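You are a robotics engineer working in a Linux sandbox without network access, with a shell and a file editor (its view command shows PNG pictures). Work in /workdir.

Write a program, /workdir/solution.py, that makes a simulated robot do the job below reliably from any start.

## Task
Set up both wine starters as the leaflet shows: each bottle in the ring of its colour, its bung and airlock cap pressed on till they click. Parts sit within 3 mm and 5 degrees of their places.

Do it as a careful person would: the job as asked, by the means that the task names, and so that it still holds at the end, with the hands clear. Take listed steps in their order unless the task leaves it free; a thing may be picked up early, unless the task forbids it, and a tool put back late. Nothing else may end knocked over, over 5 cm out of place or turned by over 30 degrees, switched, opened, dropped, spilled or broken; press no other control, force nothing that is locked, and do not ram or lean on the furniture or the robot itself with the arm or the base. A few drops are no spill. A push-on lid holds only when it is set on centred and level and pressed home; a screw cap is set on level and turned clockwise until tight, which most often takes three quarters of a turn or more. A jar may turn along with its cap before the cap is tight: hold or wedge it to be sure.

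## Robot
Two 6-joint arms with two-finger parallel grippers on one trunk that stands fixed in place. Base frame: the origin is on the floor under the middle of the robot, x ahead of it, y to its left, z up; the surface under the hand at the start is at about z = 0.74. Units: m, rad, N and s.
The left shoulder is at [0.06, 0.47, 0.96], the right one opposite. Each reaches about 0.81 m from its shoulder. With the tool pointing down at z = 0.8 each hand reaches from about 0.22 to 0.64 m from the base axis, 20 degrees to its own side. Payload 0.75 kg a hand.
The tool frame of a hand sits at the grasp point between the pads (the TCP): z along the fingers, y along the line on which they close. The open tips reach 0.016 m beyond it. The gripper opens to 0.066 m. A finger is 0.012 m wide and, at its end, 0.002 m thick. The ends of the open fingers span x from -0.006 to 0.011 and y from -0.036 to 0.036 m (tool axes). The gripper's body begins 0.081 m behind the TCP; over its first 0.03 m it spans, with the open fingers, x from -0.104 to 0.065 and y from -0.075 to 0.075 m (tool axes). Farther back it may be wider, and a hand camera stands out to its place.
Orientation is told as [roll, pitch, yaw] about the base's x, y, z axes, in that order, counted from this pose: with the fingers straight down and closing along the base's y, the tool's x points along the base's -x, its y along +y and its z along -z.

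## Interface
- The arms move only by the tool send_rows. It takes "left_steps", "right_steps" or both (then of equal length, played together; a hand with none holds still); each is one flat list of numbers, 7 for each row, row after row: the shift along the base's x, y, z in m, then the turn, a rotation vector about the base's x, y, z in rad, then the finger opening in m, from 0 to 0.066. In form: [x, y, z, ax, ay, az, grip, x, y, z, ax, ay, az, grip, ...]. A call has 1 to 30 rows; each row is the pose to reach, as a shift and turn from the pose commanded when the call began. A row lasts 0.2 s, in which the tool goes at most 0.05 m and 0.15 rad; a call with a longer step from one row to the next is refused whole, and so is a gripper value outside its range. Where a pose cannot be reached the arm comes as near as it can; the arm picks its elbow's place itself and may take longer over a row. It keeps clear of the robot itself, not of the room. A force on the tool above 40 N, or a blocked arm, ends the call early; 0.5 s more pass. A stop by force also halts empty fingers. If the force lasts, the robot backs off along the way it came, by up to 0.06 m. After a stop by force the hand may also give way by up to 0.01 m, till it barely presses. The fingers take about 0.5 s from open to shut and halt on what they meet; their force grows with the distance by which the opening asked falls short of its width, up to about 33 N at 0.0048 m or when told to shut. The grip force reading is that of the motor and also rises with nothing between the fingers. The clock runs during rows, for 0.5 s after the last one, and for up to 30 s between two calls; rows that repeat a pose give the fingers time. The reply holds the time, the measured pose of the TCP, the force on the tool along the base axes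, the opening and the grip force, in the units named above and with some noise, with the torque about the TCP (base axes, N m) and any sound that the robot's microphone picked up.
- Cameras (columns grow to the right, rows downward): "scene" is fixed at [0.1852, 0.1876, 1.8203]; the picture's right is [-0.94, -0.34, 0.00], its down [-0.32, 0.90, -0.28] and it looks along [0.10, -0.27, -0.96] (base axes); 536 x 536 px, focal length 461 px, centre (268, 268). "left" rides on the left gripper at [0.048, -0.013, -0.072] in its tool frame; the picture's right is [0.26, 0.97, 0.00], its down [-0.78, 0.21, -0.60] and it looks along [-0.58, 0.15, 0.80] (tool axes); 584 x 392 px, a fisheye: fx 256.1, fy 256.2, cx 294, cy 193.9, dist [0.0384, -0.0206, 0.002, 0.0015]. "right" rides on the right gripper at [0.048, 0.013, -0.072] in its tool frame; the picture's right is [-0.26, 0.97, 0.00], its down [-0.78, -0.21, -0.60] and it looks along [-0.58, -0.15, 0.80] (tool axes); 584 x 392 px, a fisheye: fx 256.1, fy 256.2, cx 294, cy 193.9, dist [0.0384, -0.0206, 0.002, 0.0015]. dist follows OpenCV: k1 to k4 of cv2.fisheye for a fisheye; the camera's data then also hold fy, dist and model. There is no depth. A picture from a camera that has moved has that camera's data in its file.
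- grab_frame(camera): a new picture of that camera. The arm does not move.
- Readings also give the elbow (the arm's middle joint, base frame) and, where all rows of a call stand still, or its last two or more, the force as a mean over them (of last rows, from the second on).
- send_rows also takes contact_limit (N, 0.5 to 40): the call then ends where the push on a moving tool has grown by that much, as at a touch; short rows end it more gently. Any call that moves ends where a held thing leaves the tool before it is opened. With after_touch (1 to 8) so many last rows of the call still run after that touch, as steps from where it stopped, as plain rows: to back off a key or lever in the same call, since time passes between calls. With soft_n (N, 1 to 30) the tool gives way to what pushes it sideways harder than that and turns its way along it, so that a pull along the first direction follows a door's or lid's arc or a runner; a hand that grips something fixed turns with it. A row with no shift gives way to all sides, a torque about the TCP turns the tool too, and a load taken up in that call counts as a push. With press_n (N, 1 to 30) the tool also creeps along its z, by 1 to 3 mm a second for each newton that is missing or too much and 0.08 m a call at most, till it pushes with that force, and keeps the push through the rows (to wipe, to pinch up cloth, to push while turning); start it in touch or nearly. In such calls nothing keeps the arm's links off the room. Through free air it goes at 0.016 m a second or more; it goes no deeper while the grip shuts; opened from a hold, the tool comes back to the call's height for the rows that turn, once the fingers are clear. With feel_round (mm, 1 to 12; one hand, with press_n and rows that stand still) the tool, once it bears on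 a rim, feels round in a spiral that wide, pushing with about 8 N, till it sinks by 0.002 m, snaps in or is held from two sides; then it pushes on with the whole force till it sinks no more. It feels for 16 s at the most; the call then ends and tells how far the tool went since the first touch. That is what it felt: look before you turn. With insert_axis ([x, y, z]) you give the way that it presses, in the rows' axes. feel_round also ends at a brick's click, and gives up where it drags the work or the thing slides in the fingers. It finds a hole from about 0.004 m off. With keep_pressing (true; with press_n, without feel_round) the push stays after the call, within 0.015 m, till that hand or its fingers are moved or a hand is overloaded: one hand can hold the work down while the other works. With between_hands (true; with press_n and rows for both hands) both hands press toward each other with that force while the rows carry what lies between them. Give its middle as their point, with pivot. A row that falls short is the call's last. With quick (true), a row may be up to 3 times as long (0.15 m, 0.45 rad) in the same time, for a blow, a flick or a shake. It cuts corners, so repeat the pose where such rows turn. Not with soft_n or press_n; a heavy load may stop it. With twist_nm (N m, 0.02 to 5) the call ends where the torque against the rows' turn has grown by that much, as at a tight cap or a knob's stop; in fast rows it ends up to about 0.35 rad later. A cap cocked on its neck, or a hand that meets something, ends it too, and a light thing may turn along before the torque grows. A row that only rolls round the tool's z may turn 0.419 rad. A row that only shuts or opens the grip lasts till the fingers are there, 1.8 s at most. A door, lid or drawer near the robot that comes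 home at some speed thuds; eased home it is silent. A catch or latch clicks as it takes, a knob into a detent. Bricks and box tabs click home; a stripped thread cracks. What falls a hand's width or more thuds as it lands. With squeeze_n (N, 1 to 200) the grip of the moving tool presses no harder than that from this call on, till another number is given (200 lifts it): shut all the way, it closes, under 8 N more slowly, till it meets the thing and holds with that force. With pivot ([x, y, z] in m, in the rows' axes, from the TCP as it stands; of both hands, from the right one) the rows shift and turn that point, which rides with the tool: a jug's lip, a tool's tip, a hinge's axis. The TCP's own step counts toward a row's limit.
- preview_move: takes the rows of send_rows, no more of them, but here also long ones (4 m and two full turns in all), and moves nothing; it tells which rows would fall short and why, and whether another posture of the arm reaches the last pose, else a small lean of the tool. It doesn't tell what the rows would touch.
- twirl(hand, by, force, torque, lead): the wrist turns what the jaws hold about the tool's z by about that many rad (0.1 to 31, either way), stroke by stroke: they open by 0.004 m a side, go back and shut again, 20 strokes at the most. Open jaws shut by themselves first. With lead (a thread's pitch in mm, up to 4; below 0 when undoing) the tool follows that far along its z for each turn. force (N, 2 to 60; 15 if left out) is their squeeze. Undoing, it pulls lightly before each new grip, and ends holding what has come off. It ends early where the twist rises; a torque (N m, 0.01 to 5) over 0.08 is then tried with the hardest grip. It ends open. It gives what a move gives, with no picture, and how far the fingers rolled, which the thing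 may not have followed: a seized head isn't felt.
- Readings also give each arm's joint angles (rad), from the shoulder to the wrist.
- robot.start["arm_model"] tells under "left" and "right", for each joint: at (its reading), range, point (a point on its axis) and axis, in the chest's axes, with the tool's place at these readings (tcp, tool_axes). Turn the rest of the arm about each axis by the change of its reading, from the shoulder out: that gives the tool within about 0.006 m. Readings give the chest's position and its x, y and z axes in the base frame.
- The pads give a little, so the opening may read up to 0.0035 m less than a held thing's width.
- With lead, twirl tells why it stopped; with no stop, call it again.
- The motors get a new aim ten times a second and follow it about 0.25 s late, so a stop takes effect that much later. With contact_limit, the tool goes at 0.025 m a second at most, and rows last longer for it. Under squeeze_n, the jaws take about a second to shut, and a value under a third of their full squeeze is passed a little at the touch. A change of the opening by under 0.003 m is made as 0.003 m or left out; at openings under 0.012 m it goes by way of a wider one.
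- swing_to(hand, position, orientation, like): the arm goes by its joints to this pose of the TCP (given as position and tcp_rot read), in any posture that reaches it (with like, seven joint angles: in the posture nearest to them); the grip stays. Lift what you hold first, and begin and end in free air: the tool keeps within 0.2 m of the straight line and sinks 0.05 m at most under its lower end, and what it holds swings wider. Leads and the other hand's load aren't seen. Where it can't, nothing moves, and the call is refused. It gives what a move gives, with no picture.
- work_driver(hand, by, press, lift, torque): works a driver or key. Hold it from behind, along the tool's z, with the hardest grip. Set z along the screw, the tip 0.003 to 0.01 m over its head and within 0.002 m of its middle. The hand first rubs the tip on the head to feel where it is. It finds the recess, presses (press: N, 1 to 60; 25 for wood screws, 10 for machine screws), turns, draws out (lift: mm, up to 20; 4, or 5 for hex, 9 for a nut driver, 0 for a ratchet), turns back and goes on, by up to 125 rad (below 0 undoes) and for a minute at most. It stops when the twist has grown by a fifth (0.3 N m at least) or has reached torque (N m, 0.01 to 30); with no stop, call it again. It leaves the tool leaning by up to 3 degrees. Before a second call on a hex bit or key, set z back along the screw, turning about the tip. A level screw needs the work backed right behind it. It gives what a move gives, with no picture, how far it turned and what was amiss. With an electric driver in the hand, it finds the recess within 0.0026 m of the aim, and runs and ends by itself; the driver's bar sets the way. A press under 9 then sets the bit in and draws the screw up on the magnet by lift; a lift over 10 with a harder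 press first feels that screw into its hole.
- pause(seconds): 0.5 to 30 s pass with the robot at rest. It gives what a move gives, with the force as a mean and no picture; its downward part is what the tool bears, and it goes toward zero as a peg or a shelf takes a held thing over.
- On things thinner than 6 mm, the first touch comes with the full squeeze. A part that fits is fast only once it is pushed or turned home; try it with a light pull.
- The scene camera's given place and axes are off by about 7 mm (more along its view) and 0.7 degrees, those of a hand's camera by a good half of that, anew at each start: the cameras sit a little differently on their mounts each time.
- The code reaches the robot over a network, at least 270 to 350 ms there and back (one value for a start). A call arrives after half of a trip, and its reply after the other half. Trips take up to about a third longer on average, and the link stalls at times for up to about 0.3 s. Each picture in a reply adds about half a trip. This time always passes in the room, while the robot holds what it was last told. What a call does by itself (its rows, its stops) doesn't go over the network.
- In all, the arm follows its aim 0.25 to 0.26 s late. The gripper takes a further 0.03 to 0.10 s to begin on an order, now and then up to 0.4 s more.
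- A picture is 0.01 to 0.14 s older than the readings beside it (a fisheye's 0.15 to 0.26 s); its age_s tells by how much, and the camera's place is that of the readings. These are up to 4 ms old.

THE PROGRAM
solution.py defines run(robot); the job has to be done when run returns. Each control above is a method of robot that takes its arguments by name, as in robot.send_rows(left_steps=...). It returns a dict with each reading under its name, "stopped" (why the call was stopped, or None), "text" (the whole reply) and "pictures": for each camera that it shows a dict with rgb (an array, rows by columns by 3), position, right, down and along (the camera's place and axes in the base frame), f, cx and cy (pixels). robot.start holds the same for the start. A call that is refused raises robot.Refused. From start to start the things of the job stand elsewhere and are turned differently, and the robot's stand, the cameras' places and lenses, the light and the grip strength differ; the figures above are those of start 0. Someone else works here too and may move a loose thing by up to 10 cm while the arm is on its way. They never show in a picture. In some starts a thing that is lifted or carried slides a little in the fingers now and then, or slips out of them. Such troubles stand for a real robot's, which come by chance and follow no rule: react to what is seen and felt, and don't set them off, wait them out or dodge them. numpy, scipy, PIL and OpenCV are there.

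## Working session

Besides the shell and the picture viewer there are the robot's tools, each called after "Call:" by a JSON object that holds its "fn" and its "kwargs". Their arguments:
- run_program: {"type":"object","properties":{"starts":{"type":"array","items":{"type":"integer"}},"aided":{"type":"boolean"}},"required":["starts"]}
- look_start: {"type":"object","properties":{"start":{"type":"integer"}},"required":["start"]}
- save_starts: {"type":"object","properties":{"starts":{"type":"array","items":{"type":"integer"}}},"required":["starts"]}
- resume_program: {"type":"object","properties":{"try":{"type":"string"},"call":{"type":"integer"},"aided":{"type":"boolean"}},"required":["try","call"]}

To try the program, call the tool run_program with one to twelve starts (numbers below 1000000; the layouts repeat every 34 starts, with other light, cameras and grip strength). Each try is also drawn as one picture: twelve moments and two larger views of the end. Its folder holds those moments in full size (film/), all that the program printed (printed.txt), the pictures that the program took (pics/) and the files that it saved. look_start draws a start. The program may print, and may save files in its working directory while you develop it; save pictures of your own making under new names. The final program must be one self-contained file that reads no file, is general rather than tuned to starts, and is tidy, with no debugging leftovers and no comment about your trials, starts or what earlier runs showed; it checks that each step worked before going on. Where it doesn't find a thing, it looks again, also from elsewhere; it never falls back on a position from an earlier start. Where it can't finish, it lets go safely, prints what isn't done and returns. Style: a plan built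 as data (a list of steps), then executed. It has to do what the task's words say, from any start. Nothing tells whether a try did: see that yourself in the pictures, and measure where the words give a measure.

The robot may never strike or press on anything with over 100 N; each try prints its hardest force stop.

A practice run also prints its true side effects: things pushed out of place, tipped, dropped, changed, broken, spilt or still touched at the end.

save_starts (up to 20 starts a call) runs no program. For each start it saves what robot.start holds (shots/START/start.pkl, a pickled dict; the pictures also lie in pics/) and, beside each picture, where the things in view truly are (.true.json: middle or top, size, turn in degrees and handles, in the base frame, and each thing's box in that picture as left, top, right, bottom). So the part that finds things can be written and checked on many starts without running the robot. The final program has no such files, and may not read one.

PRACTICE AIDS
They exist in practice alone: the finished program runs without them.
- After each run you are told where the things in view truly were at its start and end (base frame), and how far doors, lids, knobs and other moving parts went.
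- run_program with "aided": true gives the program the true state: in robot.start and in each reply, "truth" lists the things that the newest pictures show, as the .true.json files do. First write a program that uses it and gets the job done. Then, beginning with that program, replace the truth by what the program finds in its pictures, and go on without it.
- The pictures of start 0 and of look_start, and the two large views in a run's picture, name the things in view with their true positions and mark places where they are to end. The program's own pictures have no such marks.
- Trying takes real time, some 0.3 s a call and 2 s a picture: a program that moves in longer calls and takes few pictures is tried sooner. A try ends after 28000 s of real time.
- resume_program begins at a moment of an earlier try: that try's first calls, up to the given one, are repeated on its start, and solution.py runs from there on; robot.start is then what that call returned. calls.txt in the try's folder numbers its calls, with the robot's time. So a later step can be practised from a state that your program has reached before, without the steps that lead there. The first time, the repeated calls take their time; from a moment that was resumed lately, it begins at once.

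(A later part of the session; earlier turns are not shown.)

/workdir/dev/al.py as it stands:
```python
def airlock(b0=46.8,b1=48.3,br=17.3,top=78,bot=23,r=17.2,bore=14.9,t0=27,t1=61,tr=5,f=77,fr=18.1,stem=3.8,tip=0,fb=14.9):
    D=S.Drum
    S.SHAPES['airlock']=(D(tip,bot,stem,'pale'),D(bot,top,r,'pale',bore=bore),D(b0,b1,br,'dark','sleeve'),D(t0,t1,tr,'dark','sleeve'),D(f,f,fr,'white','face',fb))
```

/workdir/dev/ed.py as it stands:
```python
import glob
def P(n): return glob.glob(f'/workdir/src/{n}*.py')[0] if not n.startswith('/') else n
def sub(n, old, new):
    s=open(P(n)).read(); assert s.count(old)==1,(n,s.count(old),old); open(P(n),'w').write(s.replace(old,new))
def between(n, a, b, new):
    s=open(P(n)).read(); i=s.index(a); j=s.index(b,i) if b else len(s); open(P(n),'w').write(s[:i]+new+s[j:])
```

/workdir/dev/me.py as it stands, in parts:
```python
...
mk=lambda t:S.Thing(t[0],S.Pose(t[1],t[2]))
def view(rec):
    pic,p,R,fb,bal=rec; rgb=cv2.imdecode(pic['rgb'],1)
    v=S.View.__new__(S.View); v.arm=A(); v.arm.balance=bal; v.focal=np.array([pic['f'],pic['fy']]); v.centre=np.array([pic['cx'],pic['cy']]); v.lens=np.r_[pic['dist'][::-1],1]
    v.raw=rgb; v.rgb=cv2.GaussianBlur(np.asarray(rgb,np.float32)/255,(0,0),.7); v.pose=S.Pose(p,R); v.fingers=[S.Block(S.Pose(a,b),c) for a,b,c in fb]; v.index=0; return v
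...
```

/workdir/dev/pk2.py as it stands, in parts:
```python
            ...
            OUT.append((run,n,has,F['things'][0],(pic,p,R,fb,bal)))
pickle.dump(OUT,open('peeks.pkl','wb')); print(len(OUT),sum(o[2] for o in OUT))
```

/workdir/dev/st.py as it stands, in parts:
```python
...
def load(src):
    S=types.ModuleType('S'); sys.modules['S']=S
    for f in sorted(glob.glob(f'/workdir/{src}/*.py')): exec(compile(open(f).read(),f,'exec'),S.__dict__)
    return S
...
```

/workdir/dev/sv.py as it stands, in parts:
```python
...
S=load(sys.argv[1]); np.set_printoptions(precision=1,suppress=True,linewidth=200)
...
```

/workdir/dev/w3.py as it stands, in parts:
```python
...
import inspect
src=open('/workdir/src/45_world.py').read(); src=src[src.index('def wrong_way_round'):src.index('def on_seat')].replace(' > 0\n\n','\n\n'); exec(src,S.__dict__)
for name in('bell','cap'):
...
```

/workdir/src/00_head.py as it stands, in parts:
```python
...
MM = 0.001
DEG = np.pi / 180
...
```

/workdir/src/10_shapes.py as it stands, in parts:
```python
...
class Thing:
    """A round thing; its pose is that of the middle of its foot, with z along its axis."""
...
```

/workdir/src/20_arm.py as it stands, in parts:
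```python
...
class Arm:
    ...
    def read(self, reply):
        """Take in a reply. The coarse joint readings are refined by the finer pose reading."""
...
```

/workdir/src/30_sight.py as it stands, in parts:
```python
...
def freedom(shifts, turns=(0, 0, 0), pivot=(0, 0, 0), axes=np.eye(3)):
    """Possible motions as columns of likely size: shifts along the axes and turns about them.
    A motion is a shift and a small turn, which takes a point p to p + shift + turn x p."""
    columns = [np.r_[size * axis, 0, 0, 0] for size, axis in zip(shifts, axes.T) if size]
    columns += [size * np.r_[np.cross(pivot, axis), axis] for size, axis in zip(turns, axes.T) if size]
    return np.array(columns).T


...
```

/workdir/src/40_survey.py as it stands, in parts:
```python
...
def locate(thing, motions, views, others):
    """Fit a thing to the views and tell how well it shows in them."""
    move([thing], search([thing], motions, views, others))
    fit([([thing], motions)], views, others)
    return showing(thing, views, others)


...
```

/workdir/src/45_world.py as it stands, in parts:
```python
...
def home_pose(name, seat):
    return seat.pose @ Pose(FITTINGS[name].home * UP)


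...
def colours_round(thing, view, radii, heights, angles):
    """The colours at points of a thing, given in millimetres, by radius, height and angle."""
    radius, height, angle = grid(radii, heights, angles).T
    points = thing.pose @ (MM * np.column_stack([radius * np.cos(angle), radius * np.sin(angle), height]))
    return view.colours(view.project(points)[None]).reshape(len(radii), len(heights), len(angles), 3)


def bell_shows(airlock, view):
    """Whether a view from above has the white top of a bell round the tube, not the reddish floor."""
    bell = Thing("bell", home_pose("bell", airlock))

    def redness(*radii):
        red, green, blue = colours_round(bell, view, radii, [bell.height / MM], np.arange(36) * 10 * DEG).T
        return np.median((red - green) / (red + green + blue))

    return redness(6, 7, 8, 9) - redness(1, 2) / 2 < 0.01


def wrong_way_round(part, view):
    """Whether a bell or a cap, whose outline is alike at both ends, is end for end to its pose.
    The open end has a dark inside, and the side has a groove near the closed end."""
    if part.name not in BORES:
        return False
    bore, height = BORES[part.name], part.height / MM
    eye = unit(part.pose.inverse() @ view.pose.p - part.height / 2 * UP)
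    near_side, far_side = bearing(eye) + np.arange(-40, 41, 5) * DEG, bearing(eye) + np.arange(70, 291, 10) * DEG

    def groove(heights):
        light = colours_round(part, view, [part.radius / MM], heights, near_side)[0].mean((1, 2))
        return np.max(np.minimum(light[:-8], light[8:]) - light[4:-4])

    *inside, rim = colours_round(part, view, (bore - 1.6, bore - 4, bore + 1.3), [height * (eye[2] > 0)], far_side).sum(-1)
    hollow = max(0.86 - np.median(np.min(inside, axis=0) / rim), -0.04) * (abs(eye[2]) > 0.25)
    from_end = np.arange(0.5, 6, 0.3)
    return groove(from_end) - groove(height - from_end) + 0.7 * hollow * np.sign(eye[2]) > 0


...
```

```bash
cd /workdir/dev && cat > pk4.py <<'E'
from me import *
import os
if not os.path.exists('/tmp/pk4.pkl'):
    D=[]
    for run,n,has,a,rec in pickle.load(open('peeks.pkl','rb')):
        a=mk(a); v=view(rec); S.locate(a,S.freedom([.002]*3),[v],()); bell=S.Thing('bell',S.home_pose('bell',a))
        C=S.colours_round(bell,v,np.arange(0,14),[bell.height/S.MM],np.arange(36)*10*S.DEG)[:,0]
        rim=np.median(S.colours_round(a,v,[16],[77.4],np.arange(36)*10*S.DEG).reshape(-1,3),0)
        D.append((run,n,has,C,rim))
    pickle.dump(D,open('/tmp/pk4.pkl','wb'))
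D=pickle.load(open('/tmp/pk4.pkl','rb')); H=np.array([d[2] for d in D])
def rep(nm,f):
    x=np.array([f(d[3],d[4]) for d in D]); print(nm.ljust(34),'bell',np.sort(x[H])[[0,1,56,-4,-3,-2,-1]],'empty',np.sort(x[~H])[[0,1,2,11,-2,-1]]); return x
for R in ((1,3,5,6,7),(2,4,6),(5,6,7),(6,7),(6,7,8),(2,4,6,7,8),(7,8)):
    for p in (10,25):
        def f(C,rim):
            c=C[list(R)].reshape(-1,3); red=(c[:,0]-c[:,1])/c.sum(1); return 100*np.subtract(*np.percentile(red,[100-p,p]))
        rep(f'spread {R} {p}',f)
    def g(C,rim):
        c=C[list(R)].reshape(-1,3); red=(c[:,0]-c[:,1])/c.sum(1); return 100*np.mean(np.abs(red-np.median(red)))
    rep(f'mad {R}',g)
    rep(f'light {R}',lambda C,rim:np.median(C[list(R)].sum(-1))/rim.sum())
    rep(f'green {R}',lambda C,rim:np.median(C[list(R)][...,1])/rim[1])
E
python3 pk4.py
```

```text
spread (1, 3, 5, 6, 7) 10          bell [0.13 0.13 0.39 1.77 1.94 2.33 2.62] empty [ 2.82  2.89  3.    3.53  6.16 14.95]
spread (1, 3, 5, 6, 7) 25          bell [0.06 0.07 0.2  0.8  1.17 1.34 2.11] empty [ 1.68  1.8   2.24  2.58  4.52 10.25]
mad (1, 3, 5, 6, 7)                bell [0.04 0.04 0.12 0.51 0.59 0.64 0.88] empty [0.96 1.05 1.05 1.25 1.94 4.4 ]
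light (1, 3, 5, 6, 7)              bell [0.8  0.81 1.06 1.2  1.2  1.21 1.28] empty [0.76 0.77 0.78 0.81 0.9  1.  ]
green (1, 3, 5, 6, 7)              bell [0.8  0.81 1.06 1.2  1.2  1.2  1.28] empty [0.75 0.76 0.77 0.81 0.87 0.9 ]
spread (2, 4, 6) 10                bell [0.12 0.13 0.36 1.68 1.71 1.86 2.48] empty [ 2.35  2.45  2.53  3.32  5.91 14.61]
spread (2, 4, 6) 25                bell [0.07 0.07 0.19 0.68 1.08 1.34 1.75] empty [ 0.9   0.92  0.96  1.3   2.63 10.62]
mad (2, 4, 6)                      bell [0.04 0.04 0.11 0.41 0.54 0.65 0.84] empty [0.7  0.71 0.71 0.87 1.5  4.91]
light (2, 4, 6)                    bell [0.79 0.81 1.06 1.2  1.2  1.2  1.28] empty [0.76 0.79 0.8  0.89 0.95 0.99]
green (2, 4, 6)                    bell [0.8  0.81 1.07 1.19 1.2  1.2  1.28] empty [0.77 0.79 0.8  0.89 0.93 0.95]
spread (5, 6, 7) 10                bell [0.14 0.15 0.42 1.98 2.08 2.52 2.65] empty [2.63 2.68 2.9  3.54 6.17 6.42]
spread (5, 6, 7) 25                bell [0.08 0.09 0.23 1.62 1.7  1.71 2.51] empty [0.56 1.49 1.56 2.09 3.93 5.3 ]
mad (5, 6, 7)                      bell [0.04 0.05 0.13 0.71 0.74 0.75 1.13] empty [0.86 0.86 0.88 1.08 1.94 2.34]
light (5, 6, 7)                    bell [0.79 0.8  1.04 1.17 1.17 1.18 1.25] empty [0.73 0.74 0.74 0.75 0.8  1.04]
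green (5, 6, 7)                    bell [0.8  0.8  1.04 1.17 1.17 1.18 1.26] empty [0.71 0.71 0.71 0.73 0.78 0.85]
spread (6, 7) 10                   bell [0.15 0.17 0.43 2.05 2.12 2.59 2.68] empty [1.95 2.04 2.14 3.07 6.6  7.15]
spread (6, 7) 25                   bell [0.08 0.08 0.24 1.66 1.68 1.88 2.56] empty [0.49 0.62 0.73 1.71 4.71 5.15]
mad (6, 7)                         bell [0.04 0.05 0.14 0.74 0.74 0.82 1.15] empty [0.49 0.58 0.61 0.85 2.08 2.46]
light (6, 7)                       bell [0.79 0.8  1.04 1.17 1.17 1.18 1.25] empty [0.72 0.73 0.73 0.75 0.8  1.04]
green (6, 7)                       bell [0.8  0.8  1.04 1.17 1.17 1.17 1.25] empty [0.7  0.7  0.71 0.72 0.76 0.85]
spread (6, 7, 8) 10                bell [0.16 0.2  0.43 2.09 2.13 2.65 2.7 ] empty [1.3  1.62 1.92 3.55 7.13 7.88]
spread (6, 7, 8) 25                bell [0.08 0.09 0.26 1.69 1.75 1.89 2.56] empty [0.45 0.8  0.81 1.33 4.62 5.06]
mad (6, 7, 8)                      bell [0.05 0.06 0.15 0.74 0.75 0.84 1.17] empty [0.53 0.57 0.6  1.03 2.3  2.59]
light (6, 7, 8)                    bell [0.79 0.8  1.03 1.16 1.16 1.18 1.24] empty [0.72 0.73 0.73 0.75 0.8  1.04]
green (6, 7, 8)                    bell [0.79 0.8  1.04 1.16 1.16 1.17 1.24] empty [0.7  0.7  0.71 0.72 0.76 0.85]
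spread (2, 4, 6, 7, 8) 10          bell [0.15 0.17 0.41 1.95 2.02 2.48 2.65] empty [ 3.26  3.31  3.38  4.31  7.36 14.04]
spread (2, 4, 6, 7, 8) 25          bell [0.07 0.09 0.22 1.12 1.35 1.45 2.34] empty [2.35 2.48 2.51 3.11 4.15 5.73]
mad (2, 4, 6, 7, 8)                bell [0.05 0.05 0.13 0.6  0.64 0.7  1.  ] empty [1.27 1.28 1.29 1.6  2.39 3.17]
light (2, 4, 6, 7, 8)              bell [0.79 0.81 1.05 1.19 1.19 1.19 1.27] empty [0.74 0.75 0.76 0.77 0.83 1.04]
green (2, 4, 6, 7, 8)              bell [0.8  0.81 1.06 1.19 1.19 1.19 1.26] empty [0.72 0.72 0.73 0.76 0.81 0.85]
spread (7, 8) 10                   bell [0.17 0.2  0.46 2.11 2.17 2.7  2.7 ] empty [0.89 0.9  1.11 2.66 7.89 7.97]
spread (7, 8) 25                   bell [0.09 0.09 0.27 1.71 1.76 2.03 2.57] empty [0.42 0.46 0.55 1.18 5.15 5.21]
mad (7, 8)                         bell [0.05 0.06 0.15 0.75 0.75 0.87 1.19] empty [0.3  0.31 0.34 0.88 2.61 2.62]
light (7, 8)                       bell [0.78 0.8  1.02 1.15 1.15 1.17 1.23] empty [0.73 0.73 0.73 0.75 0.79 1.05]
green (7, 8)                       bell [0.78 0.8  1.02 1.15 1.15 1.17 1.23] empty [0.7  0.7  0.7  0.72 0.75 0.85]
```

View /workdir/v/m.png

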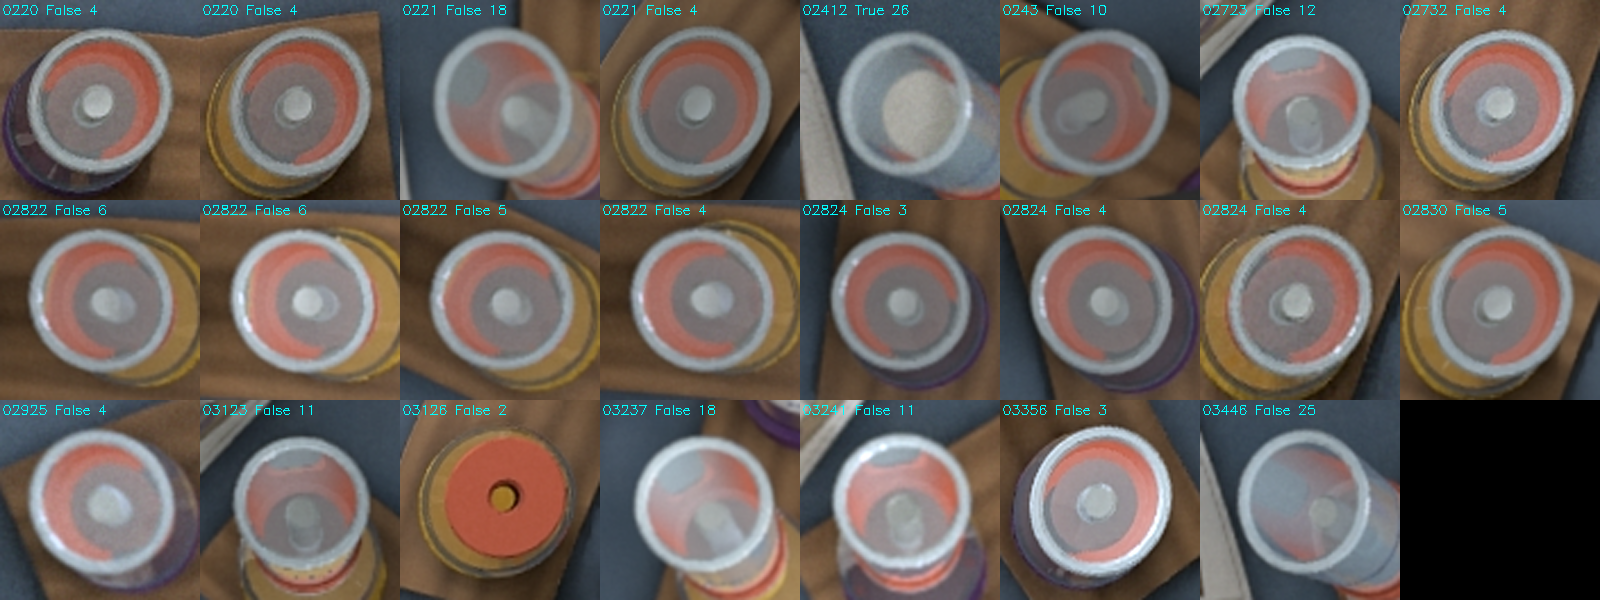

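```bash
cd /workdir/dev && python3 - <<'E'
from ed import *
between('45','def bell_shows','def wrong_way_round','''def bell_shows(airlock, view):
    """Whether a view from above has the top of a bell round the tube. That is about as light as the
    rim and of one colour, while the floor of an empty airlock is darker and reddish in patches."""
    bell, angles = Thing("bell", home_pose("bell", airlock)), np.arange(36) * 10 * DEG
    red, green, blue = colours_round(bell, view, (2, 4, 6, 7, 8), [bell.height / MM], angles).T
    rim = colours_round(airlock, view, [16], [airlock.height / MM], angles)[..., 1]
    redness = (red - green) / (red + green + blue)
    return np.median(green) / np.median(rim) - 20 * np.abs(redness - np.median(redness)).mean() > 0.64


''')
E
cat > pk5.py <<'E'
from me import *
import inspect
src=open('/workdir/src/45_world.py').read(); f=src[src.index('def bell_shows'):src.index('def wrong_way_round')].replace(' > 0.64','')
exec(f,S.__dict__); X=[];H=[]
rnd=np.random.default_rng(0)
for run,n,has,a,rec in pickle.load(open('peeks.pkl','rb')):
    a=mk(a); v=view(rec); S.locate(a,S.freedom([.002]*3),[v],()); X.append(S.bell_shows(a,v)); H.append(has)
X,H=np.array(X),np.array(H); print(np.sort(X[H])[:12],np.sort(X[~H])[-12:])
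E
python3 pk5.py
```

```text
[0.78 0.79 0.79 0.82 0.83 0.84 0.84 0.84 0.84 0.85 0.86 0.87] [0.43 0.43 0.43 0.45 0.48 0.48 0.48 0.49 0.5  0.5  0.5  0.53]
```

```bash
cd /workdir && sed -i 's/.mean() > 0.64/.mean() > 0.65/' src/45_world.py; awk '/^\[474 858s\]/,/peek red/' runs/033_start54/trace.txt | cut -c1-170; echo; awk '/PICK bell/{n++} n==1' runs/034_start40/trace.txt | grep -v "step miss" | cut -c1-170 | head -50
```

```text
[474 858s]     fit 93 bell:1.2
[474 858s]   hold True pad-on-part h24.6 r5.0 tilt0.4 gap21.8 true [3.9 0.3 1.9] tilt 0
[477 862s]     fit 94 bell:1.2
[477 862s]   hold True pad-on-part h24.4 r4.7 tilt1.5 gap21.8 true [4.3 0.9 1.3] tilt 0
[477 862s]   seat
[479 872s]   watch
[482 878s]     fit 95 bell:1.0
[482 878s]     fit 96 bell:1.3
[482 878s]     fit 97 bell:1.3
[482 878s]     fit 98 bell:1.0
[482 878s]     fit 99 bell:1.0
[482 878s]     fit 100 bell:1.3
[482 878s]     fit 101 bell:1.3
[482 878s]   hold True pad-on-part h23.9 r0.8 tilt9.8 gap21.8 true [3.2 1.8 2.6] tilt 2
[482 878s]   enter
[482 878s]   before  [  0.7   0.7 111.1] ang10.1
[485 880s]     fit 102 bell:1.2/0.6 apple bottle:0.0/0.8 bung:0.0/1.0 airlock:1.7/1.2
[485 880s]   measure [ -0.8   1.6 111.2] ang9.8 pad-on-part h24.6 r3.1 tilt10.0 gap21.8 seat tilt0.4 offset [ 3.6 -2.8 -1.1]
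[485 880s]      bell TRUE [-1. -1. 85.] err [ 0.4 -0.1  1.5]
[486 885s]   before  [-0.3 -0.5 92.4] ang0.4
[489 886s]     fit 103 bell:1.3/0.5 apple bottle:0.0/1.1 bung:0.0/1.2 airlock:1.3/1.3
[489 886s]   measure [-0.1  0.  92. ] ang0.5 pad-on-part h26.0 r4.6 tilt0.5 gap21.8 seat tilt0.8 offset [ 5.7 -4.2 -2.2]
[489 886s]      bell TRUE [ 0. -1. 67.] err [0.4 0.3 0.6]
[490 889s]       step [ 0.3  0.1 83.9] ang0.5 load 0 fz 3 gap 21.8
[490 889s]   before  [ 0.3  0.1 83.9] ang0.5
[493 890s]     fit 104 bell:1.2/0.6 apple bottle:0.0/1.1 bung:0.0/1.3 airlock:1.3/1.2
[493 890s]   measure [ 0.5 -0.3 83.4] ang0.5 pad-on-part h26.0 r4.6 tilt0.7 gap21.8 seat tilt0.6 offset [ 6.3 -4.7 -1.8]
[493 890s]      bell TRUE [ 1.  0. 58.] err [ 0.  -0.7  0.9]
[494 893s]       step [ 0.5  0.4 81.5] ang0.5 load 0 fz 4 gap 21.8
[495 894s]       step [-0.5  0.  79.1] ang0.9 load 0 fz 2 gap 21.8
[496 896s]       step [-0.1  0.1 79.9] ang0.6 load 0 fz -2 gap 21.8
[497 898s]       step [ 0.7 -0.2 76.9] ang0.5 load 0 fz 1 gap 21.8
[498 900s]       step [-0.6  0.6 72.6] ang0.6 load 0 fz 4 gap 21.8
[498 900s]   finish
[499 902s]   before  [-0.  -0.2 64.1] ang0.6
[502 904s]     fit 105 bell:1.3/0.5 apple bottle:0.1/1.7 bung:0.3/1.7 airlock:1.2/1.1
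[502 904s]   measure [ 0.3 -0.6 63.5] ang0.3 pad-on-part h26.0 r4.6 tilt0.9 gap21.8 seat tilt1.1 offset [ 6.7 -3.9 -1.2]
[502 904s]      bell TRUE [ 0.  0. 39.] err [ 1.  -0.8 -0. ]
[502 904s]   let_go
[510 926s]     fit 106 airlock:1.9
[510 926s]   peek red 1.0 TRUE [ 1.  2. 11.] err [-0.8 -2.1 -0.5]

[417 769s] PICK bell right cost 0.4 pitch 44 [ 390.9 -202.   740.3]
[421 778s]     fit 71 bell:1.3
[421 778s]   found [ 392.8 -203.2  741.9] tilt0.3
[424 782s]     fit 72 bell:1.3
[424 782s]   found [ 392.2 -203.1  741.6] tilt0.5
[424 782s]   WAY False bell fit 72 tilt 1 true 0
[427 786s]     fit 73 bell:1.5
[427 786s]   found [ 392.1 -203.5  741.9] tilt0.6
[432 794s]     fit 74 bell:1.7
[432 794s]   hold True pad-on-part h26.4 r0.3 tilt0.8 gap21.6 true [-0.4  7.3 -1.5] tilt 0
[435 798s]     fit 75 bell:1.1
[435 798s]   hold True pad-on-part h26.3 r0.5 tilt1.3 gap21.6 true [ 0.2  6.8 -1.7] tilt 0
[435 798s]   seat
[438 814s]   watch
[441 820s]     fit 76 bell:1.3
[441 820s]   hold True pad-on-part h28.2 r0.9 tilt0.8 gap21.6 true [ 2.9  8.6 -1.3] tilt 2
[441 820s]   enter
[441 820s]   before  [ -0.2  -0.4 106. ] ang0.4
[444 822s]     fit 77 bell:1.2/1.0 plum bottle:0.0/0.0 bung:0.0/0.0 airlock:1.1/1.8
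[444 822s]   measure [ -0.7  -3.  105.9] ang1.5 pad-on-part h28.5 r1.4 tilt0.4 gap21.6 seat tilt1.5 offset [-4.4  1.6 -2.6]
[444 822s]      bell TRUE [ 1. -1. 81.] err [-0.2 -1.   0.5]
[445 826s]   before  [ 0.1 -0.1 91.4] ang0.1
[448 827s]     fit 78 bell:1.3/1.2 plum bottle:0.0/0.0 bung:0.0/0.0 airlock:1.2/1.7
[448 827s]   measure [ 0.  -0.2 91.9] ang1.0 pad-on-part h28.6 r1.5 tilt1.3 gap21.6 seat tilt2.1 offset [-4.   1.1 -3. ]
[448 827s]      bell TRUE [ 2.  2. 67.] err [-0.4 -0.6  0.4]
[449 829s]       step [ 0.6  0.3 83.1] ang0.3 load 0 fz 2 gap 21.6
[450 831s]       step [-1.4 -1.6 80.8] ang0.9 load 0 fz -2 gap 21.6
[451 832s]       step [ 1.   0.8 82.5] ang0.3 load 0 fz -5 gap 21.6
[452 833s]       step [ 1.1 -1.5 81.9] ang0.6 load 0 fz -1 gap 21.6
[453 834s]       step [-0.9  1.1 81.9] ang0.6 load 0 fz 2 gap 21.6
[454 836s]       step [ 0.3  0.3 82.1] ang0.5 load 0 fz 2 gap 21.6
[454 836s]   before  [ 0.3  0.3 82.1] ang0.5
[457 837s]     fit 79 bell:1.5/1.2 plum bottle:0.0/0.0 bung:0.8/0.0 airlock:1.3/1.6
[457 837s]   measure [-0.4  0.2 81.5] ang0.8 pad-on-part h28.5 r1.2 tilt1.8 gap21.6 seat tilt2.0 offset [-4.2  0.8 -1.7]
[457 837s]      bell TRUE [ 2.  2. 56.] err [-1.2 -0.3  1. ]
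[458 840s]       step [ 0.8 -1.2 79.5] ang0.3 load 0 fz 4 gap 21.6
[459 843s]       step [-0.   0.6 76.7] ang0.3 load 0 fz 4 gap 21.6
[460 845s]       step [-1.8 -0.6 70. ] ang1.0 load 0 fz -2 gap 21.6
[460 845s]   finish
[461 847s]   before  [-0.1  0.9 61.1] ang0.4
[464 848s]     fit 80 bell:1.4/0.6 plum bottle:0.3/0.0 bung:0.0/0.0 airlock:1.6/1.6
[464 848s]   measure [-0.4  1.2 61.8] ang1.1 pad-on-part h28.4 r1.2 tilt2.4 gap21.6 seat tilt1.4 offset [-4.3  0.5 -1.5]
[464 848s]      bell TRUE [ 1.  3. 36.] err [-0.7 -0.9  1.4]
[465 851s]       step [-2.5 -1.3 57.9] ang1.6 load 0 fz -4 gap 21.6
[466 852s]       step [-0.8 -0.7 60.5] ang0.9 load 0 fz -5 gap 21.6
[466 852s]   let_go
[474 873s]     fit 81 airlock:1.7
[474 873s]   peek red 1.0 TRUE [ 3.  1. 10.] err [-2.8 -0.8  0.5]
[474 873s]   accept
[474 873s]   choose
```

```bash
cd /workdir; ls; wc -l src/*.py; cat src/00_head.py src/10_shapes.py src/20_arm.py
```

```text
build.sh
dev
pics
runs
sab.sh
shots
solution.py
src
src_bak1
src_bak2
src_bak3
src_bak4
src_bak5
src_bak6
src_bak7
start0
tr.sh
v
  119 src/00_head.py
  177 src/10_shapes.py
  254 src/20_arm.py
  184 src/30_sight.py
  283 src/40_survey.py
  193 src/45_world.py
  233 src/50_space.py
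  524 src/60_skills.py
   51 src/70_plan.py
 2018 total
"""Set up two wine starters: bottle, bung, airlock, bell and cap in each ring of the board.

The hand cameras survey the table and calibrate the arms. Each part is then found by fitting its
outline, gripped, aligned over its seat while the other hand watches, put in and checked.
Lengths are in metres and angles in radians; poses are in the base frame unless said otherwise.
"""
import itertools
from collections import Counter
from dataclasses import dataclass, field, replace

import cv2
import numpy as np
from scipy import ndimage
from scipy.optimize import least_squares
from scipy.spatial.distance import cdist
from scipy.spatial.transform import Rotation

MM = 0.001
DEG = np.pi / 180
UP = np.array([0.0, 0.0, 1.0])
TABLE, BOARD_TOP = 0.74, 0.754


class Trouble(Exception):
    """A step went wrong in a way that calls for a new look and another try."""


class Overload(Trouble):
    """The robot ended a move because of the force that it read."""


class Miss(Trouble):
    """A part was not brought into its seat; watching from another side may help."""


# ---------------------------------------------------------------- geometry

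def norm(v):
    return np.linalg.norm(v, axis=-1)


def unit(v):
    v = np.asarray(v, float)
    return v / (norm(v)[..., None] + 1e-12)


def turn(rotvec):
    return Rotation.from_rotvec(rotvec).as_matrix()


def rotvec(matrix):
    return Rotation.from_matrix(matrix).as_rotvec()


def about_z(angle):
    c, s = np.cos(angle), np.sin(angle)
    return np.array([[c, -s, 0], [s, c, 0], [0, 0, 1]])


def about_y(angle):
    c, s = np.cos(angle), np.sin(angle)
    return np.array([[c, 0, s], [0, 1, 0], [-s, 0, c]])


def angle_between(a, b):
    return np.arctan2(norm(np.cross(a, b)), np.dot(a, b))


def turn_onto(a, b):
    """The smallest rotation that takes direction a to direction b."""
    side = np.cross(a, b)
    if norm(side) < 1e-9:
        side = np.cross(a, [0.6, 0.8, 0.1])
    return turn(unit(side) * angle_between(a, b))


def bearing(v):
    return np.arctan2(v[1], v[0])


def level(v):
    """The horizontal part of a vector."""
    return v * np.array([1.0, 1.0, 0.0])


def grid(*axes):
    """All combinations of the values, one per row."""
    return np.stack(np.meshgrid(*axes, indexing="ij"), -1).reshape(-1, len(axes))


@dataclass(frozen=True, eq=False)
class Pose:
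    """A position and a rotation; the @ operator chains poses or carries points."""
    p: np.ndarray
    R: np.ndarray = field(default_factory=lambda: np.eye(3))

    def __matmul__(self, other):
        if isinstance(other, Pose):
            return Pose(self.p + self.R @ other.p, self.R @ other.R)
        return np.asarray(other) @ self.R.T + self.p

    @property
    def axis(self):
        return self.R[:, 2]

    def inverse(self):
        return Pose(-self.R.T @ self.p, self.R.T)

    def shifted(self, shift):
        return Pose(self.p + shift, self.R)

    def turned(self, rotation, pivot):
        return Pose(pivot + rotation @ (self.p - pivot), rotation @ self.R)

    def nudged(self, change):
        """Shifted by the first three numbers and turned by the last three, in its own axes."""
        return self @ Pose(np.asarray(change[:3]), turn(change[3:]))


# ---------------------------------------------------------------- shapes

@dataclass(frozen=True)
class Drum:
    """A cylinder round a thing's axis, in millimetres. Its form says which edges show: the
    outline of a solid, the near side of a sleeve, both circles of a face, and none of glass."""
    bottom: float
    top: float
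    radius: float
    colour: str = ""
    form: str = "solid"
    bore: float = 0.0


def bottle_shape(wine, band):
    return (Drum(5.5, 94.5, 30.5, wine), Drum(128.8, 146.6, 18.9, band, "sleeve"),
            Drum(156.5, 156.5, 19.9, "white", "face", 14.7), Drum(0, 105, 34, form="glass"),
            Drum(105, 120, 28, form="glass"), Drum(120, 156, 20.5, form="glass"))


SHAPES = {
    "purple ring": (Drum(0, 18, 43.4, "purple", bore=36),),
    "yellow ring": (Drum(0, 18, 43.4, "yellow", bore=36),),
    "plum bottle": bottle_shape("plum", "purple"),
    "apple bottle": bottle_shape("apple", "yellow"),
    "bung": (Drum(0.8, 3.4, 11.5, "red"), Drum(3.4, 16.2, 13.5, "red"), Drum(16.2, 29, 18.8, "red"),
             Drum(29, 29, 5.1, "dark", "face")),
    "airlock": (Drum(1.4, 24.2, 3.75, "pale"), Drum(24.2, 78, 17.2, "pale", bore=14.6),
                Drum(49.3, 50.7, 17.5, "dark", "sleeve"), Drum(28.3, 62, 4.9, "dark", "sleeve"),
                Drum(77.4, 77.4, 17.5, "white", "face", 14.5)),
    "bell": (Drum(0.8, 29.1, 11, "pale"),),
    "cap": (Drum(0, 12, 21.5, "red"),),
}


@dataclass(eq=False)
class Thing:
    """A round thing; its pose is that of the middle of its foot, with z along its axis."""
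    name: str
    pose: Pose

    @property
    def drums(self):
        return SHAPES[self.name]

    @property
    def height(self):
        return max(drum.top for drum in self.drums) * MM

    @property
    def radius(self):
        return max(drum.radius for drum in self.drums) * MM

    @property
    def middle(self):
        return self.pose @ [0, 0, self.height / 2]

    @property
    def lies(self):
        return abs(self.pose.axis[2]) < 0.85

    def end_for_end(self):
        return self.pose @ Pose(self.height * UP, about_y(np.pi))

    @property
    def surface(self):
        """Points on its surface, in its own frame."""
        return MM * np.array([(drum.radius * np.cos(angle), drum.radius * np.sin(angle), height)
                              for drum in self.drums if drum.form in ("solid", "glass")
                              for height in np.linspace(drum.bottom, drum.top, int((drum.top - drum.bottom) / 30) + 2)
                              for angle in np.arange(0, 360, 40) * DEG])

    def distance(self, points):
        """How far points are from its surface."""
        local = self.pose.inverse() @ points / MM
        radius, height = norm(local[..., :2]), local[..., 2]
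        gaps = [(radius - drum.radius, np.maximum(drum.bottom - height, height - drum.top))
                for drum in self.drums]
        return MM * np.min([np.where((a > 0) & (b > 0), np.hypot(a, b), np.maximum(a, b))
                            for a, b in gaps], axis=0)

    def pierced(self, points, eye, behind=False):
        """Whether it stands between points and the eye or, if that is asked too, behind them."""
        start = self.pose.inverse() @ points / MM
        way = self.pose.inverse() @ eye / MM - start + 1e-9
        closest = -(start * way)[:, :2].sum(1) / (way * way)[:, :2].sum(1)
        hit = np.zeros(len(points), bool)
        for drum in self.drums:
            if drum.form != "face" and not (drum.form == "glass" and behind):
                ends = (np.array([[drum.bottom], [drum.top]]) - start[:, 2]) / way[:, 2]
                first, last = np.maximum(ends.min(0), -9 if behind else 0), np.minimum(ends.max(0), 1)
                at = np.array([np.clip(closest, first, last), first, last])
                radii = norm(start[:, :2] + at[..., None] * way[:, :2])
                hit |= (first < last) & (radii[0] < drum.radius) & (radii[1:].max(0) > drum.bore)
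        return hit

    def lines(self, view):
        """Its edges in a view as (colour, points, directions along them, directions outward)."""
        eye = self.pose.inverse() @ view.pose.p / MM
        spacing = max(norm(view.pose.p - self.middle) / MM * 3 / view.focal[0], 1.0)
        for drum in self.drums:
            for points, along, outward in drum_edges(drum, eye, spacing):
                points, keep = self.pose @ (points * MM), slice(None)
                along, outward = along @ self.pose.R.T, outward @ self.pose.R.T
                if drum.form == "solid":
                    keep = ~self.pierced(points + 0.04 * MM * outward, view.pose.p, behind=True)
                yield drum.colour, points[keep], along[keep], outward[keep]


def drum_edges(drum, eye, spacing):
    """The circles and flanks of a drum that may show from the eye, in the drum's own frame."""
    if drum.form == "glass" or (drum.form == "face" and eye[2] < drum.top + 0.15 * norm(eye[:2])):
        return
    ends = [(drum.top, 1)] + [(drum.bottom, -1)] * (drum.form != "face")
    for (height, end), (radius, side) in itertools.product(ends, [(drum.radius, 1), (drum.bore, -1)]):
        if radius:
            angles = np.linspace(0, 2 * np.pi, int(max(2 * np.pi * radius / spacing, 12)), False)
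            out = np.column_stack([np.cos(angles), np.sin(angles), 0 * angles])
            if drum.form == "sleeve":
                out = out[out @ eye > radius + 0.15 * norm(eye[:2])]
            outward = side * out * (drum.form != "sleeve") + end * UP * (drum.form != "face")
            yield radius * out + height * UP, np.cross(UP, out), outward
    heights = np.arange(drum.bottom + spacing / 2, drum.top - spacing / 4, spacing)
    if len(heights) > 1 and norm(eye[:2]) > 1.05 * drum.radius:
        for side in (-1, 1):
            out = about_z(bearing(eye) + side * np.arccos(drum.radius / norm(eye[:2])))[:, 0]
            ones = np.ones((len(heights), 1))
            yield drum.radius * out + heights[:, None] * UP, ones * UP, ones * out


@dataclass(eq=False)
class Block:
    """A convex obstacle, given by the planes of its faces (outward normal, distance)."""
    pose: Pose
    faces: np.ndarray

    def distance(self, points):
        return ((self.pose.inverse() @ points) @ self.faces[:, :3].T - self.faces[:, 3]).max(-1)

    def pierced(self, points, eye):
        start = (self.pose.inverse() @ points) @ self.faces[:, :3].T - self.faces[:, 3]
        rate = (self.pose.inverse() @ eye) @ self.faces[:, :3].T - self.faces[:, 3] - start + 1e-12
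        crossing = -start / rate
        return np.where(rate < 0, crossing, 0).max(1).clip(0) < np.where(rate > 0, crossing, 1).min(1).clip(None, 1)


def box_faces(length, width, height):
    return np.column_stack([np.vstack([np.eye(3), -np.eye(3)]),
                            [length / 2, width / 2, height, length / 2, width / 2, 0]])


def finger_blocks(tool, gap):
    """The two fingers of a hand as wedges, a little larger than they are."""
    return [Block(tool, np.array([[0, 0, 1, 17.5 * MM], [0, 0, -1, 0.11], [0, -side, 0, -gap / 2 + 0.7 * MM],
                                  [0, side, 0.45, gap / 2 + 11 * MM], [1, 0, 0.27, 13.5 * MM],
                                  [-1, 0, 0.38, 9 * MM]]))
            for side in (-1, 1)]


@dataclass(eq=False)
class Fingers:
    """The edges of a hand's fingers that its own camera sees against the background."""
    pose: Pose
    # From, to and outward in the tool frame, with y counted from the pad; millimetres.
    EDGES = (((9.0, 3.5, 13.2), (14.14, 14.17, -12), (2, 1, 1), 12),
             ((5.55, 0.03, 16), (0.4, 0.01, 16), (0, -1, 1), 6),
             ((-2.19, 0.24, 13.54), (-15.96, 4.03, -25), (-2, -1, 0), 14))

    def lines(self, view):
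        for (start, end, outward, count), side in itertools.product(self.EDGES, (-1, 1)):
            mirror = np.array([1, side, 1])
            points = (np.linspace(start, end, count) * MM + [0, view.gap / 2, 0]) * mirror
            along, outward = (np.tile(self.pose.R @ (v * mirror), (count, 1))
                              for v in (unit(np.subtract(end, start)), unit(outward)))
            yield "dark", self.pose @ points, along, outward


# ---------------------------------------------------------------- arms

FINGERS_DOWN = np.diag([-1.0, 1.0, -1.0])
UPPER_ARM, ELBOW_BEND, FOREARM, HAND = np.hypot(0.3, 0.06), np.arctan2(0.06, 0.3), 0.3, 0.1997
JOINT_SIGNS = {"left": np.array([-1, 1, 1, -1, 1, -1]), "right": np.ones(6)}
# The joints are kept clear of their ends and of the stretched elbow and wrist.
JOINTS_LOW = np.array([-2.6, -1.6, 0.56, -2.8, 0.3, -2.85])
JOINTS_HIGH = np.array([2.6, 1.15, 2.85, 2.8, 2.12, 2.85])
FRICTION = np.array([4.3, 3.7, 5.2, 2.0, 1.6, 2.0]) * 1e-3  # the lag of a joint behind its aim
LOAD_FRICTION = np.array([0, 1.5, 0.5, 0, 0, 0]) * 1e-3  # further lag per N m
SOFTNESS = np.array([4.3, 4.3, 3.6, 13.0, 13.0, 40.0]) * 1e-3  # rad per N m
LINK_WEIGHTS = (5.0, 4.5, 2.0, 0.7)  # N at the elbow, the wrist, the pads and the hand's back
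# What the readings miss: the offsets of the six joints, then the flex of three links in rad per N m.
ERRORS_USUAL = np.array([0, 0, 0, 0, 0, 0, 1.2e-3, 2e-3, 3e-3])
ERRORS_SPREAD = np.array([1.7 * DEG] * 6 + [1e-3, 1.5e-3, 3e-3])
OPEN = 0.066
LIGHT_GRIP, FULL_GRIP = 8, 200
PAD = np.array([3, 0, 10]) * MM  # the point between the pads where parts are held


def tool_axes(yaw, pitch):
    """Fingers down, swung forward by the pitch and then turned by the yaw."""
    return about_z(yaw) @ about_y(-pitch) @ FINGERS_DOWN


class Arm:
    """One arm with its hand camera. Joint angles are as the motors read them, poses are true."""

    def __init__(self, robot, side):
        self.robot, self.side = robot, side
        start = robot.start
        self.shoulder = np.round(start["chest position"], 3) + start["arm_model"][side]["point"][1]
        self.errors = ERRORS_USUAL
        self.bias = np.zeros(6)
        self.opening, self.payload = OPEN, 0.0
        self.held = None  # the part in the hand, with its pose in the tool frame
        self.balance = np.ones(3, np.float32)  # the gains that take out the camera's colour cast
        self.read(start)
        self.aim = self.q + self.droop(self.q)
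        self.mount = self.chain(self.q)[0].inverse() @ camera_pose(start["pictures"][side])

    def chain(self, q):
        """The tool pose, the joint axes and a point on each axis, for exact joint angles."""
        waist = about_z(q[0])
        elbow = self.shoulder + UPPER_ARM * waist @ about_y(q[1] + ELBOW_BEND)[:, 2]
        forearm = waist @ about_y(q[1] + q[2])
        wrist = elbow + FOREARM * forearm[:, 2]
        rolled = forearm @ about_z(q[3])
        hand = rolled @ about_y(q[4]) @ about_z(q[5])
        axes = np.array([UP, waist[:, 1], waist[:, 1], forearm[:, 2], rolled[:, 1], hand[:, 2]])
        points = np.array([self.shoulder, self.shoulder, elbow, wrist, wrist, wrist])
        return Pose(wrist + HAND * hand[:, 2], hand), axes, points

    def jacobian(self, q, point=None):
        tool, axes, points = self.chain(q)
        return np.hstack([np.cross(axes, (tool.p if point is None else point) - points), axes]).T

    def gravity(self, q, payload=0.0):
        """The torque of the arm's and a payload's weight on each joint."""
        tool, axes, points = self.chain(q)
        places = np.array([points[2], points[3], tool @ PAD, tool @ [-0.1, 0, -0.1]])
        weights = np.tile(np.add(LINK_WEIGHTS, [0, 0, payload, 0]), (6, 1))
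        weights[2:, 0] = 0
        arms = weights @ places - weights.sum(1)[:, None] * points
        return arms[:, 0] * axes[:, 1] - arms[:, 1] * axes[:, 0]

    def droop(self, q):
        """What has to be added to a joint's aim for it to stand at q."""
        return self.bias - SOFTNESS * self.gravity(q, self.payload)

    def lag(self, q):
        return FRICTION + LOAD_FRICTION * np.abs(self.gravity(q, self.payload))

    def deviation(self, q, errors=None):
        """By how much the true joint angles differ from their readings."""
        errors = self.errors if errors is None else errors
        return errors[:6] + self.gravity(q) * [0, errors[6], errors[7], errors[8], errors[8], 0]

    def pose(self, q=None, errors=None):
        q = self.q if q is None else q
        return self.chain(q + self.deviation(q, errors))[0]

    def solve(self, pose, margin=0.0):
        """The joint readings for a tool pose, or None where the arm cannot take it well."""
        wrist = pose.p - HAND * pose.axis - self.shoulder
        cosine = (wrist @ wrist - UPPER_ARM ** 2 - FOREARM ** 2) / (2 * UPPER_ARM * FOREARM)
        if abs(cosine) > 1:
            return None
        bend, waist = np.arccos(cosine), bearing(wrist)
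        lean = np.arctan2(np.hypot(wrist[0], wrist[1]), wrist[2]) - ELBOW_BEND
        lean -= np.arctan2(FOREARM * np.sin(bend), UPPER_ARM + FOREARM * cosine)
        rest = (about_z(waist) @ about_y(lean + bend + ELBOW_BEND)).T @ pose.R
        q = np.array([waist, lean, bend + ELBOW_BEND, bearing(rest[:, 2]),
                      np.arccos(np.clip(rest[2, 2], -1, 1)), np.arctan2(rest[2, 1], -rest[2, 0])])
        q -= self.deviation(q)
        return q if np.all((q > JOINTS_LOW + margin) & (q < JOINTS_HIGH - margin)) else None

    @property
    def carried(self):
        """The held part where it is now."""
        return Thing(self.held.name, self.pose() @ self.held.pose)

    def heading(self, point):
        return bearing(point - self.shoulder)

    def read(self, reply):
        """Take in a reply. The coarse joint readings are refined by the finer pose reading."""
        q = np.delete(reply[self.side + "_joint angles"], 2) * JOINT_SIGNS[self.side]
        tool = self.chain(q)[0]
        axes = Rotation.from_euler("xyz", reply[self.side + "_tcp_rot"]).as_matrix() @ FINGERS_DOWN
        miss = np.r_[reply[self.side + "_position"] - tool.p, rotvec(axes @ tool.R.T)]
        self.q = q + self.joint_step(q, miss, [0.1 * MM] * 3 + [1.5e-3] * 3, 0.55e-3)
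        self.gap = reply[self.side + "_finger_gap"]
        self.force = np.array(reply[self.side + "_force"])

    def joint_step(self, q, miss, miss_spread, joint_spread, point=None):
        """The joint motion that best makes up for a miss in position and rotation."""
        jacobian = self.jacobian(q, point)
        weighted = jacobian.T / np.square(miss_spread)
        stiffness = np.eye(6) / np.square(joint_spread)
        return np.linalg.solve(weighted @ jacobian + stiffness, weighted @ miss)

    def rows(self, aims):
        start = self.chain(self.aim)[0]
        poses = [self.chain(aim)[0] for aim in aims]
        return [float(value) for pose in poses
                for value in (*(pose.p - start.p), *rotvec(pose.R @ start.R.T), self.opening)]

    def send(self, aims, **options):
        """Play joint aims, one per row."""
        for first in range(0, len(aims), 30):
            batch = aims[first:first + 30]
            reply = self.robot.send_rows(**{self.side + "_steps": self.rows(batch)}, **options)
            self.robot.take_in(reply)
            self.aim = batch[-1]
            if reply["stopped"] or any("out of reach" in key for key in reply):
                self.aim = self.q
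                self.swing(self.q)
                kind = Overload if "force" in str(reply["stopped"]) else Trouble
                raise kind(f"the {self.side} arm was {reply['stopped'] or 'out of reach'}")

    def follow(self, path, speed=1.0):
        """Run through closely spaced joint positions. Friction alone can set off the force stop
        of a stretched arm, so after one such stop the rest is tried more slowly."""
        try:
            self.sweep(path, speed)
        except Overload:
            self.sweep(path[norm(np.array(path) - self.q).argmin():], speed / 2)

    def sweep(self, path, speed):
        """Play a path smoothly, with the aims ahead of friction and droop."""
        path = np.array([self.q, *path])
        poses = [self.chain(q)[0] for q in path]
        lengths = [max(norm(b.p - a.p) / 0.03, norm(rotvec(b.R @ a.R.T)) / 0.09, step / 0.12, 1e-6)
                   for a, b, step in zip(poses, poses[1:], np.abs(np.diff(path, axis=0)).max(1))]
        marks = np.r_[0, np.cumsum(lengths)] / speed
        count = int(marks[-1] + 3)
        pace = np.minimum(np.minimum(np.arange(count), np.arange(count)[::-1]) + 0.6, 2.6)
        stops = np.cumsum(pace) / pace.sum() * marks[-1]
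        aims, way, last = [], np.zeros(6), self.q
        for q in np.array([np.interp(stops, marks, joint) for joint in path.T]).T:
            moving = np.abs(q - last) > 1e-3
            way, last = np.where(moving, np.sign(q - last), way), np.where(moving, q, last)
            aims.append(q + self.droop(q) + way * self.lag(q))
        self.send(aims + aims[-1:])
        self.bias = self.bias + 0.3 * np.clip(path[-1] - self.q, -0.015, 0.015) * np.abs(way)

    def line(self, start, goal):
        """Joint positions along a straight move of the tool, or None if it cannot be made."""
        twist = rotvec(goal.R @ start.R.T)
        count = int(max(norm(goal.p - start.p) / 0.015, norm(twist) / 0.08) + 1)
        path = [self.solve(Pose(start.p + share * (goal.p - start.p), turn(share * twist) @ start.R))
                for share in np.arange(1, count + 1) / count]
        if any(q is None for q in path) or (count > 1 and np.abs(np.diff(path, axis=0)).max() > 0.6):
            return None
        return path

    def glide(self, goal, speed=0.4):
        path = self.line(self.pose(), goal)
        if path is None:
            raise Trouble(f"the {self.side} arm cannot make a move")
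        self.follow(path, speed)

    def miss(self, goal, point):
        """The shift of a point of the tool, and the turn, that are left to reach a pose."""
        pose = self.pose()
        return np.r_[goal @ point - pose @ point, rotvec(goal.R @ pose.R.T)]

    def step(self, goal, point, rows=1):
        """Make one small move toward a pose, over so many rows, and learn from how it came out."""
        spread = [0.15 * MM, 0.15 * MM, 0.4 * MM] + [5e-3] * 3
        change = self.joint_step(self.q, self.miss(goal, point), spread, 4e-3, self.pose() @ point)
        before, wanted = self.q, self.q + change
        lead = np.sign(change) * (np.abs(change) > 0.6e-3) * self.lag(wanted)
        self.ramp(wanted + self.droop(wanted) + lead, rows)
        stuck = (self.q - before) * change < 0.3 * change ** 2
        self.bias = self.bias + 0.35 * (wanted - self.q) + 0.15 * stuck * lead

    def settle(self, goal, point, tolerance, tries=8):
        """Edge a point of the tool to its goal; in height, thrice the tolerance will do."""
        for _ in range(tries):
            miss = self.miss(goal, point)
            if norm(miss[:3] * [1, 1, 1 / 3]) < tolerance and norm(miss[3:]) < 1.6 * DEG:
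                break
            self.step(goal, point)

    def ramp(self, aim, rows=1):
        count = int(np.abs(aim - self.aim).max() / 0.03) + rows
        self.send([*np.linspace(self.aim, aim, count + 1)[1:], aim])

    def bear(self, payload):
        """Stay in place with another load; a negative one is a push downward."""
        self.payload = payload
        self.ramp(self.q + self.droop(self.q))

    def grip(self, opening, squeeze=FULL_GRIP):
        self.opening = opening
        self.send([self.aim] * 3, squeeze_n=squeeze)

    def swing(self, q):
        """Go by the joints to an absolute position, which also renews the commanded pose."""
        aim = q + self.droop(q)
        pose = self.chain(aim)[0]
        self.robot.take_in(self.robot.swing_to(
            hand=self.side, position=pose.p.tolist(),
            orientation=Rotation.from_matrix(pose.R @ FINGERS_DOWN).as_euler("xyz").tolist(),
            like=np.insert(aim * JOINT_SIGNS[self.side], 2, 0).tolist()))
        self.aim = aim


class Robot:
    """The robot's controls together with its two arms, which are kept up to date."""

    def __init__(self, controls):
        self.controls, self.clicks = controls, 0
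        self.arms = [Arm(self, side) for side in ("left", "right")]

    def __getattr__(self, name):
        return getattr(self.controls, name)

    def take_in(self, reply):
        self.clicks += any(sound in str(reply.get("heard")) for sound in ("click", "snap"))
        for arm in self.arms:
            arm.read(reply)

    def other(self, arm):
        return self.arms[arm is self.arms[0]]

    def look(self, *arms):
        """Let the arms come to rest, then take a picture with each."""
        self.take_in(self.pause(seconds=0.5))
        return [View(self.grab_frame(camera=arm.side)["pictures"][arm.side], arm) for arm in arms]
```

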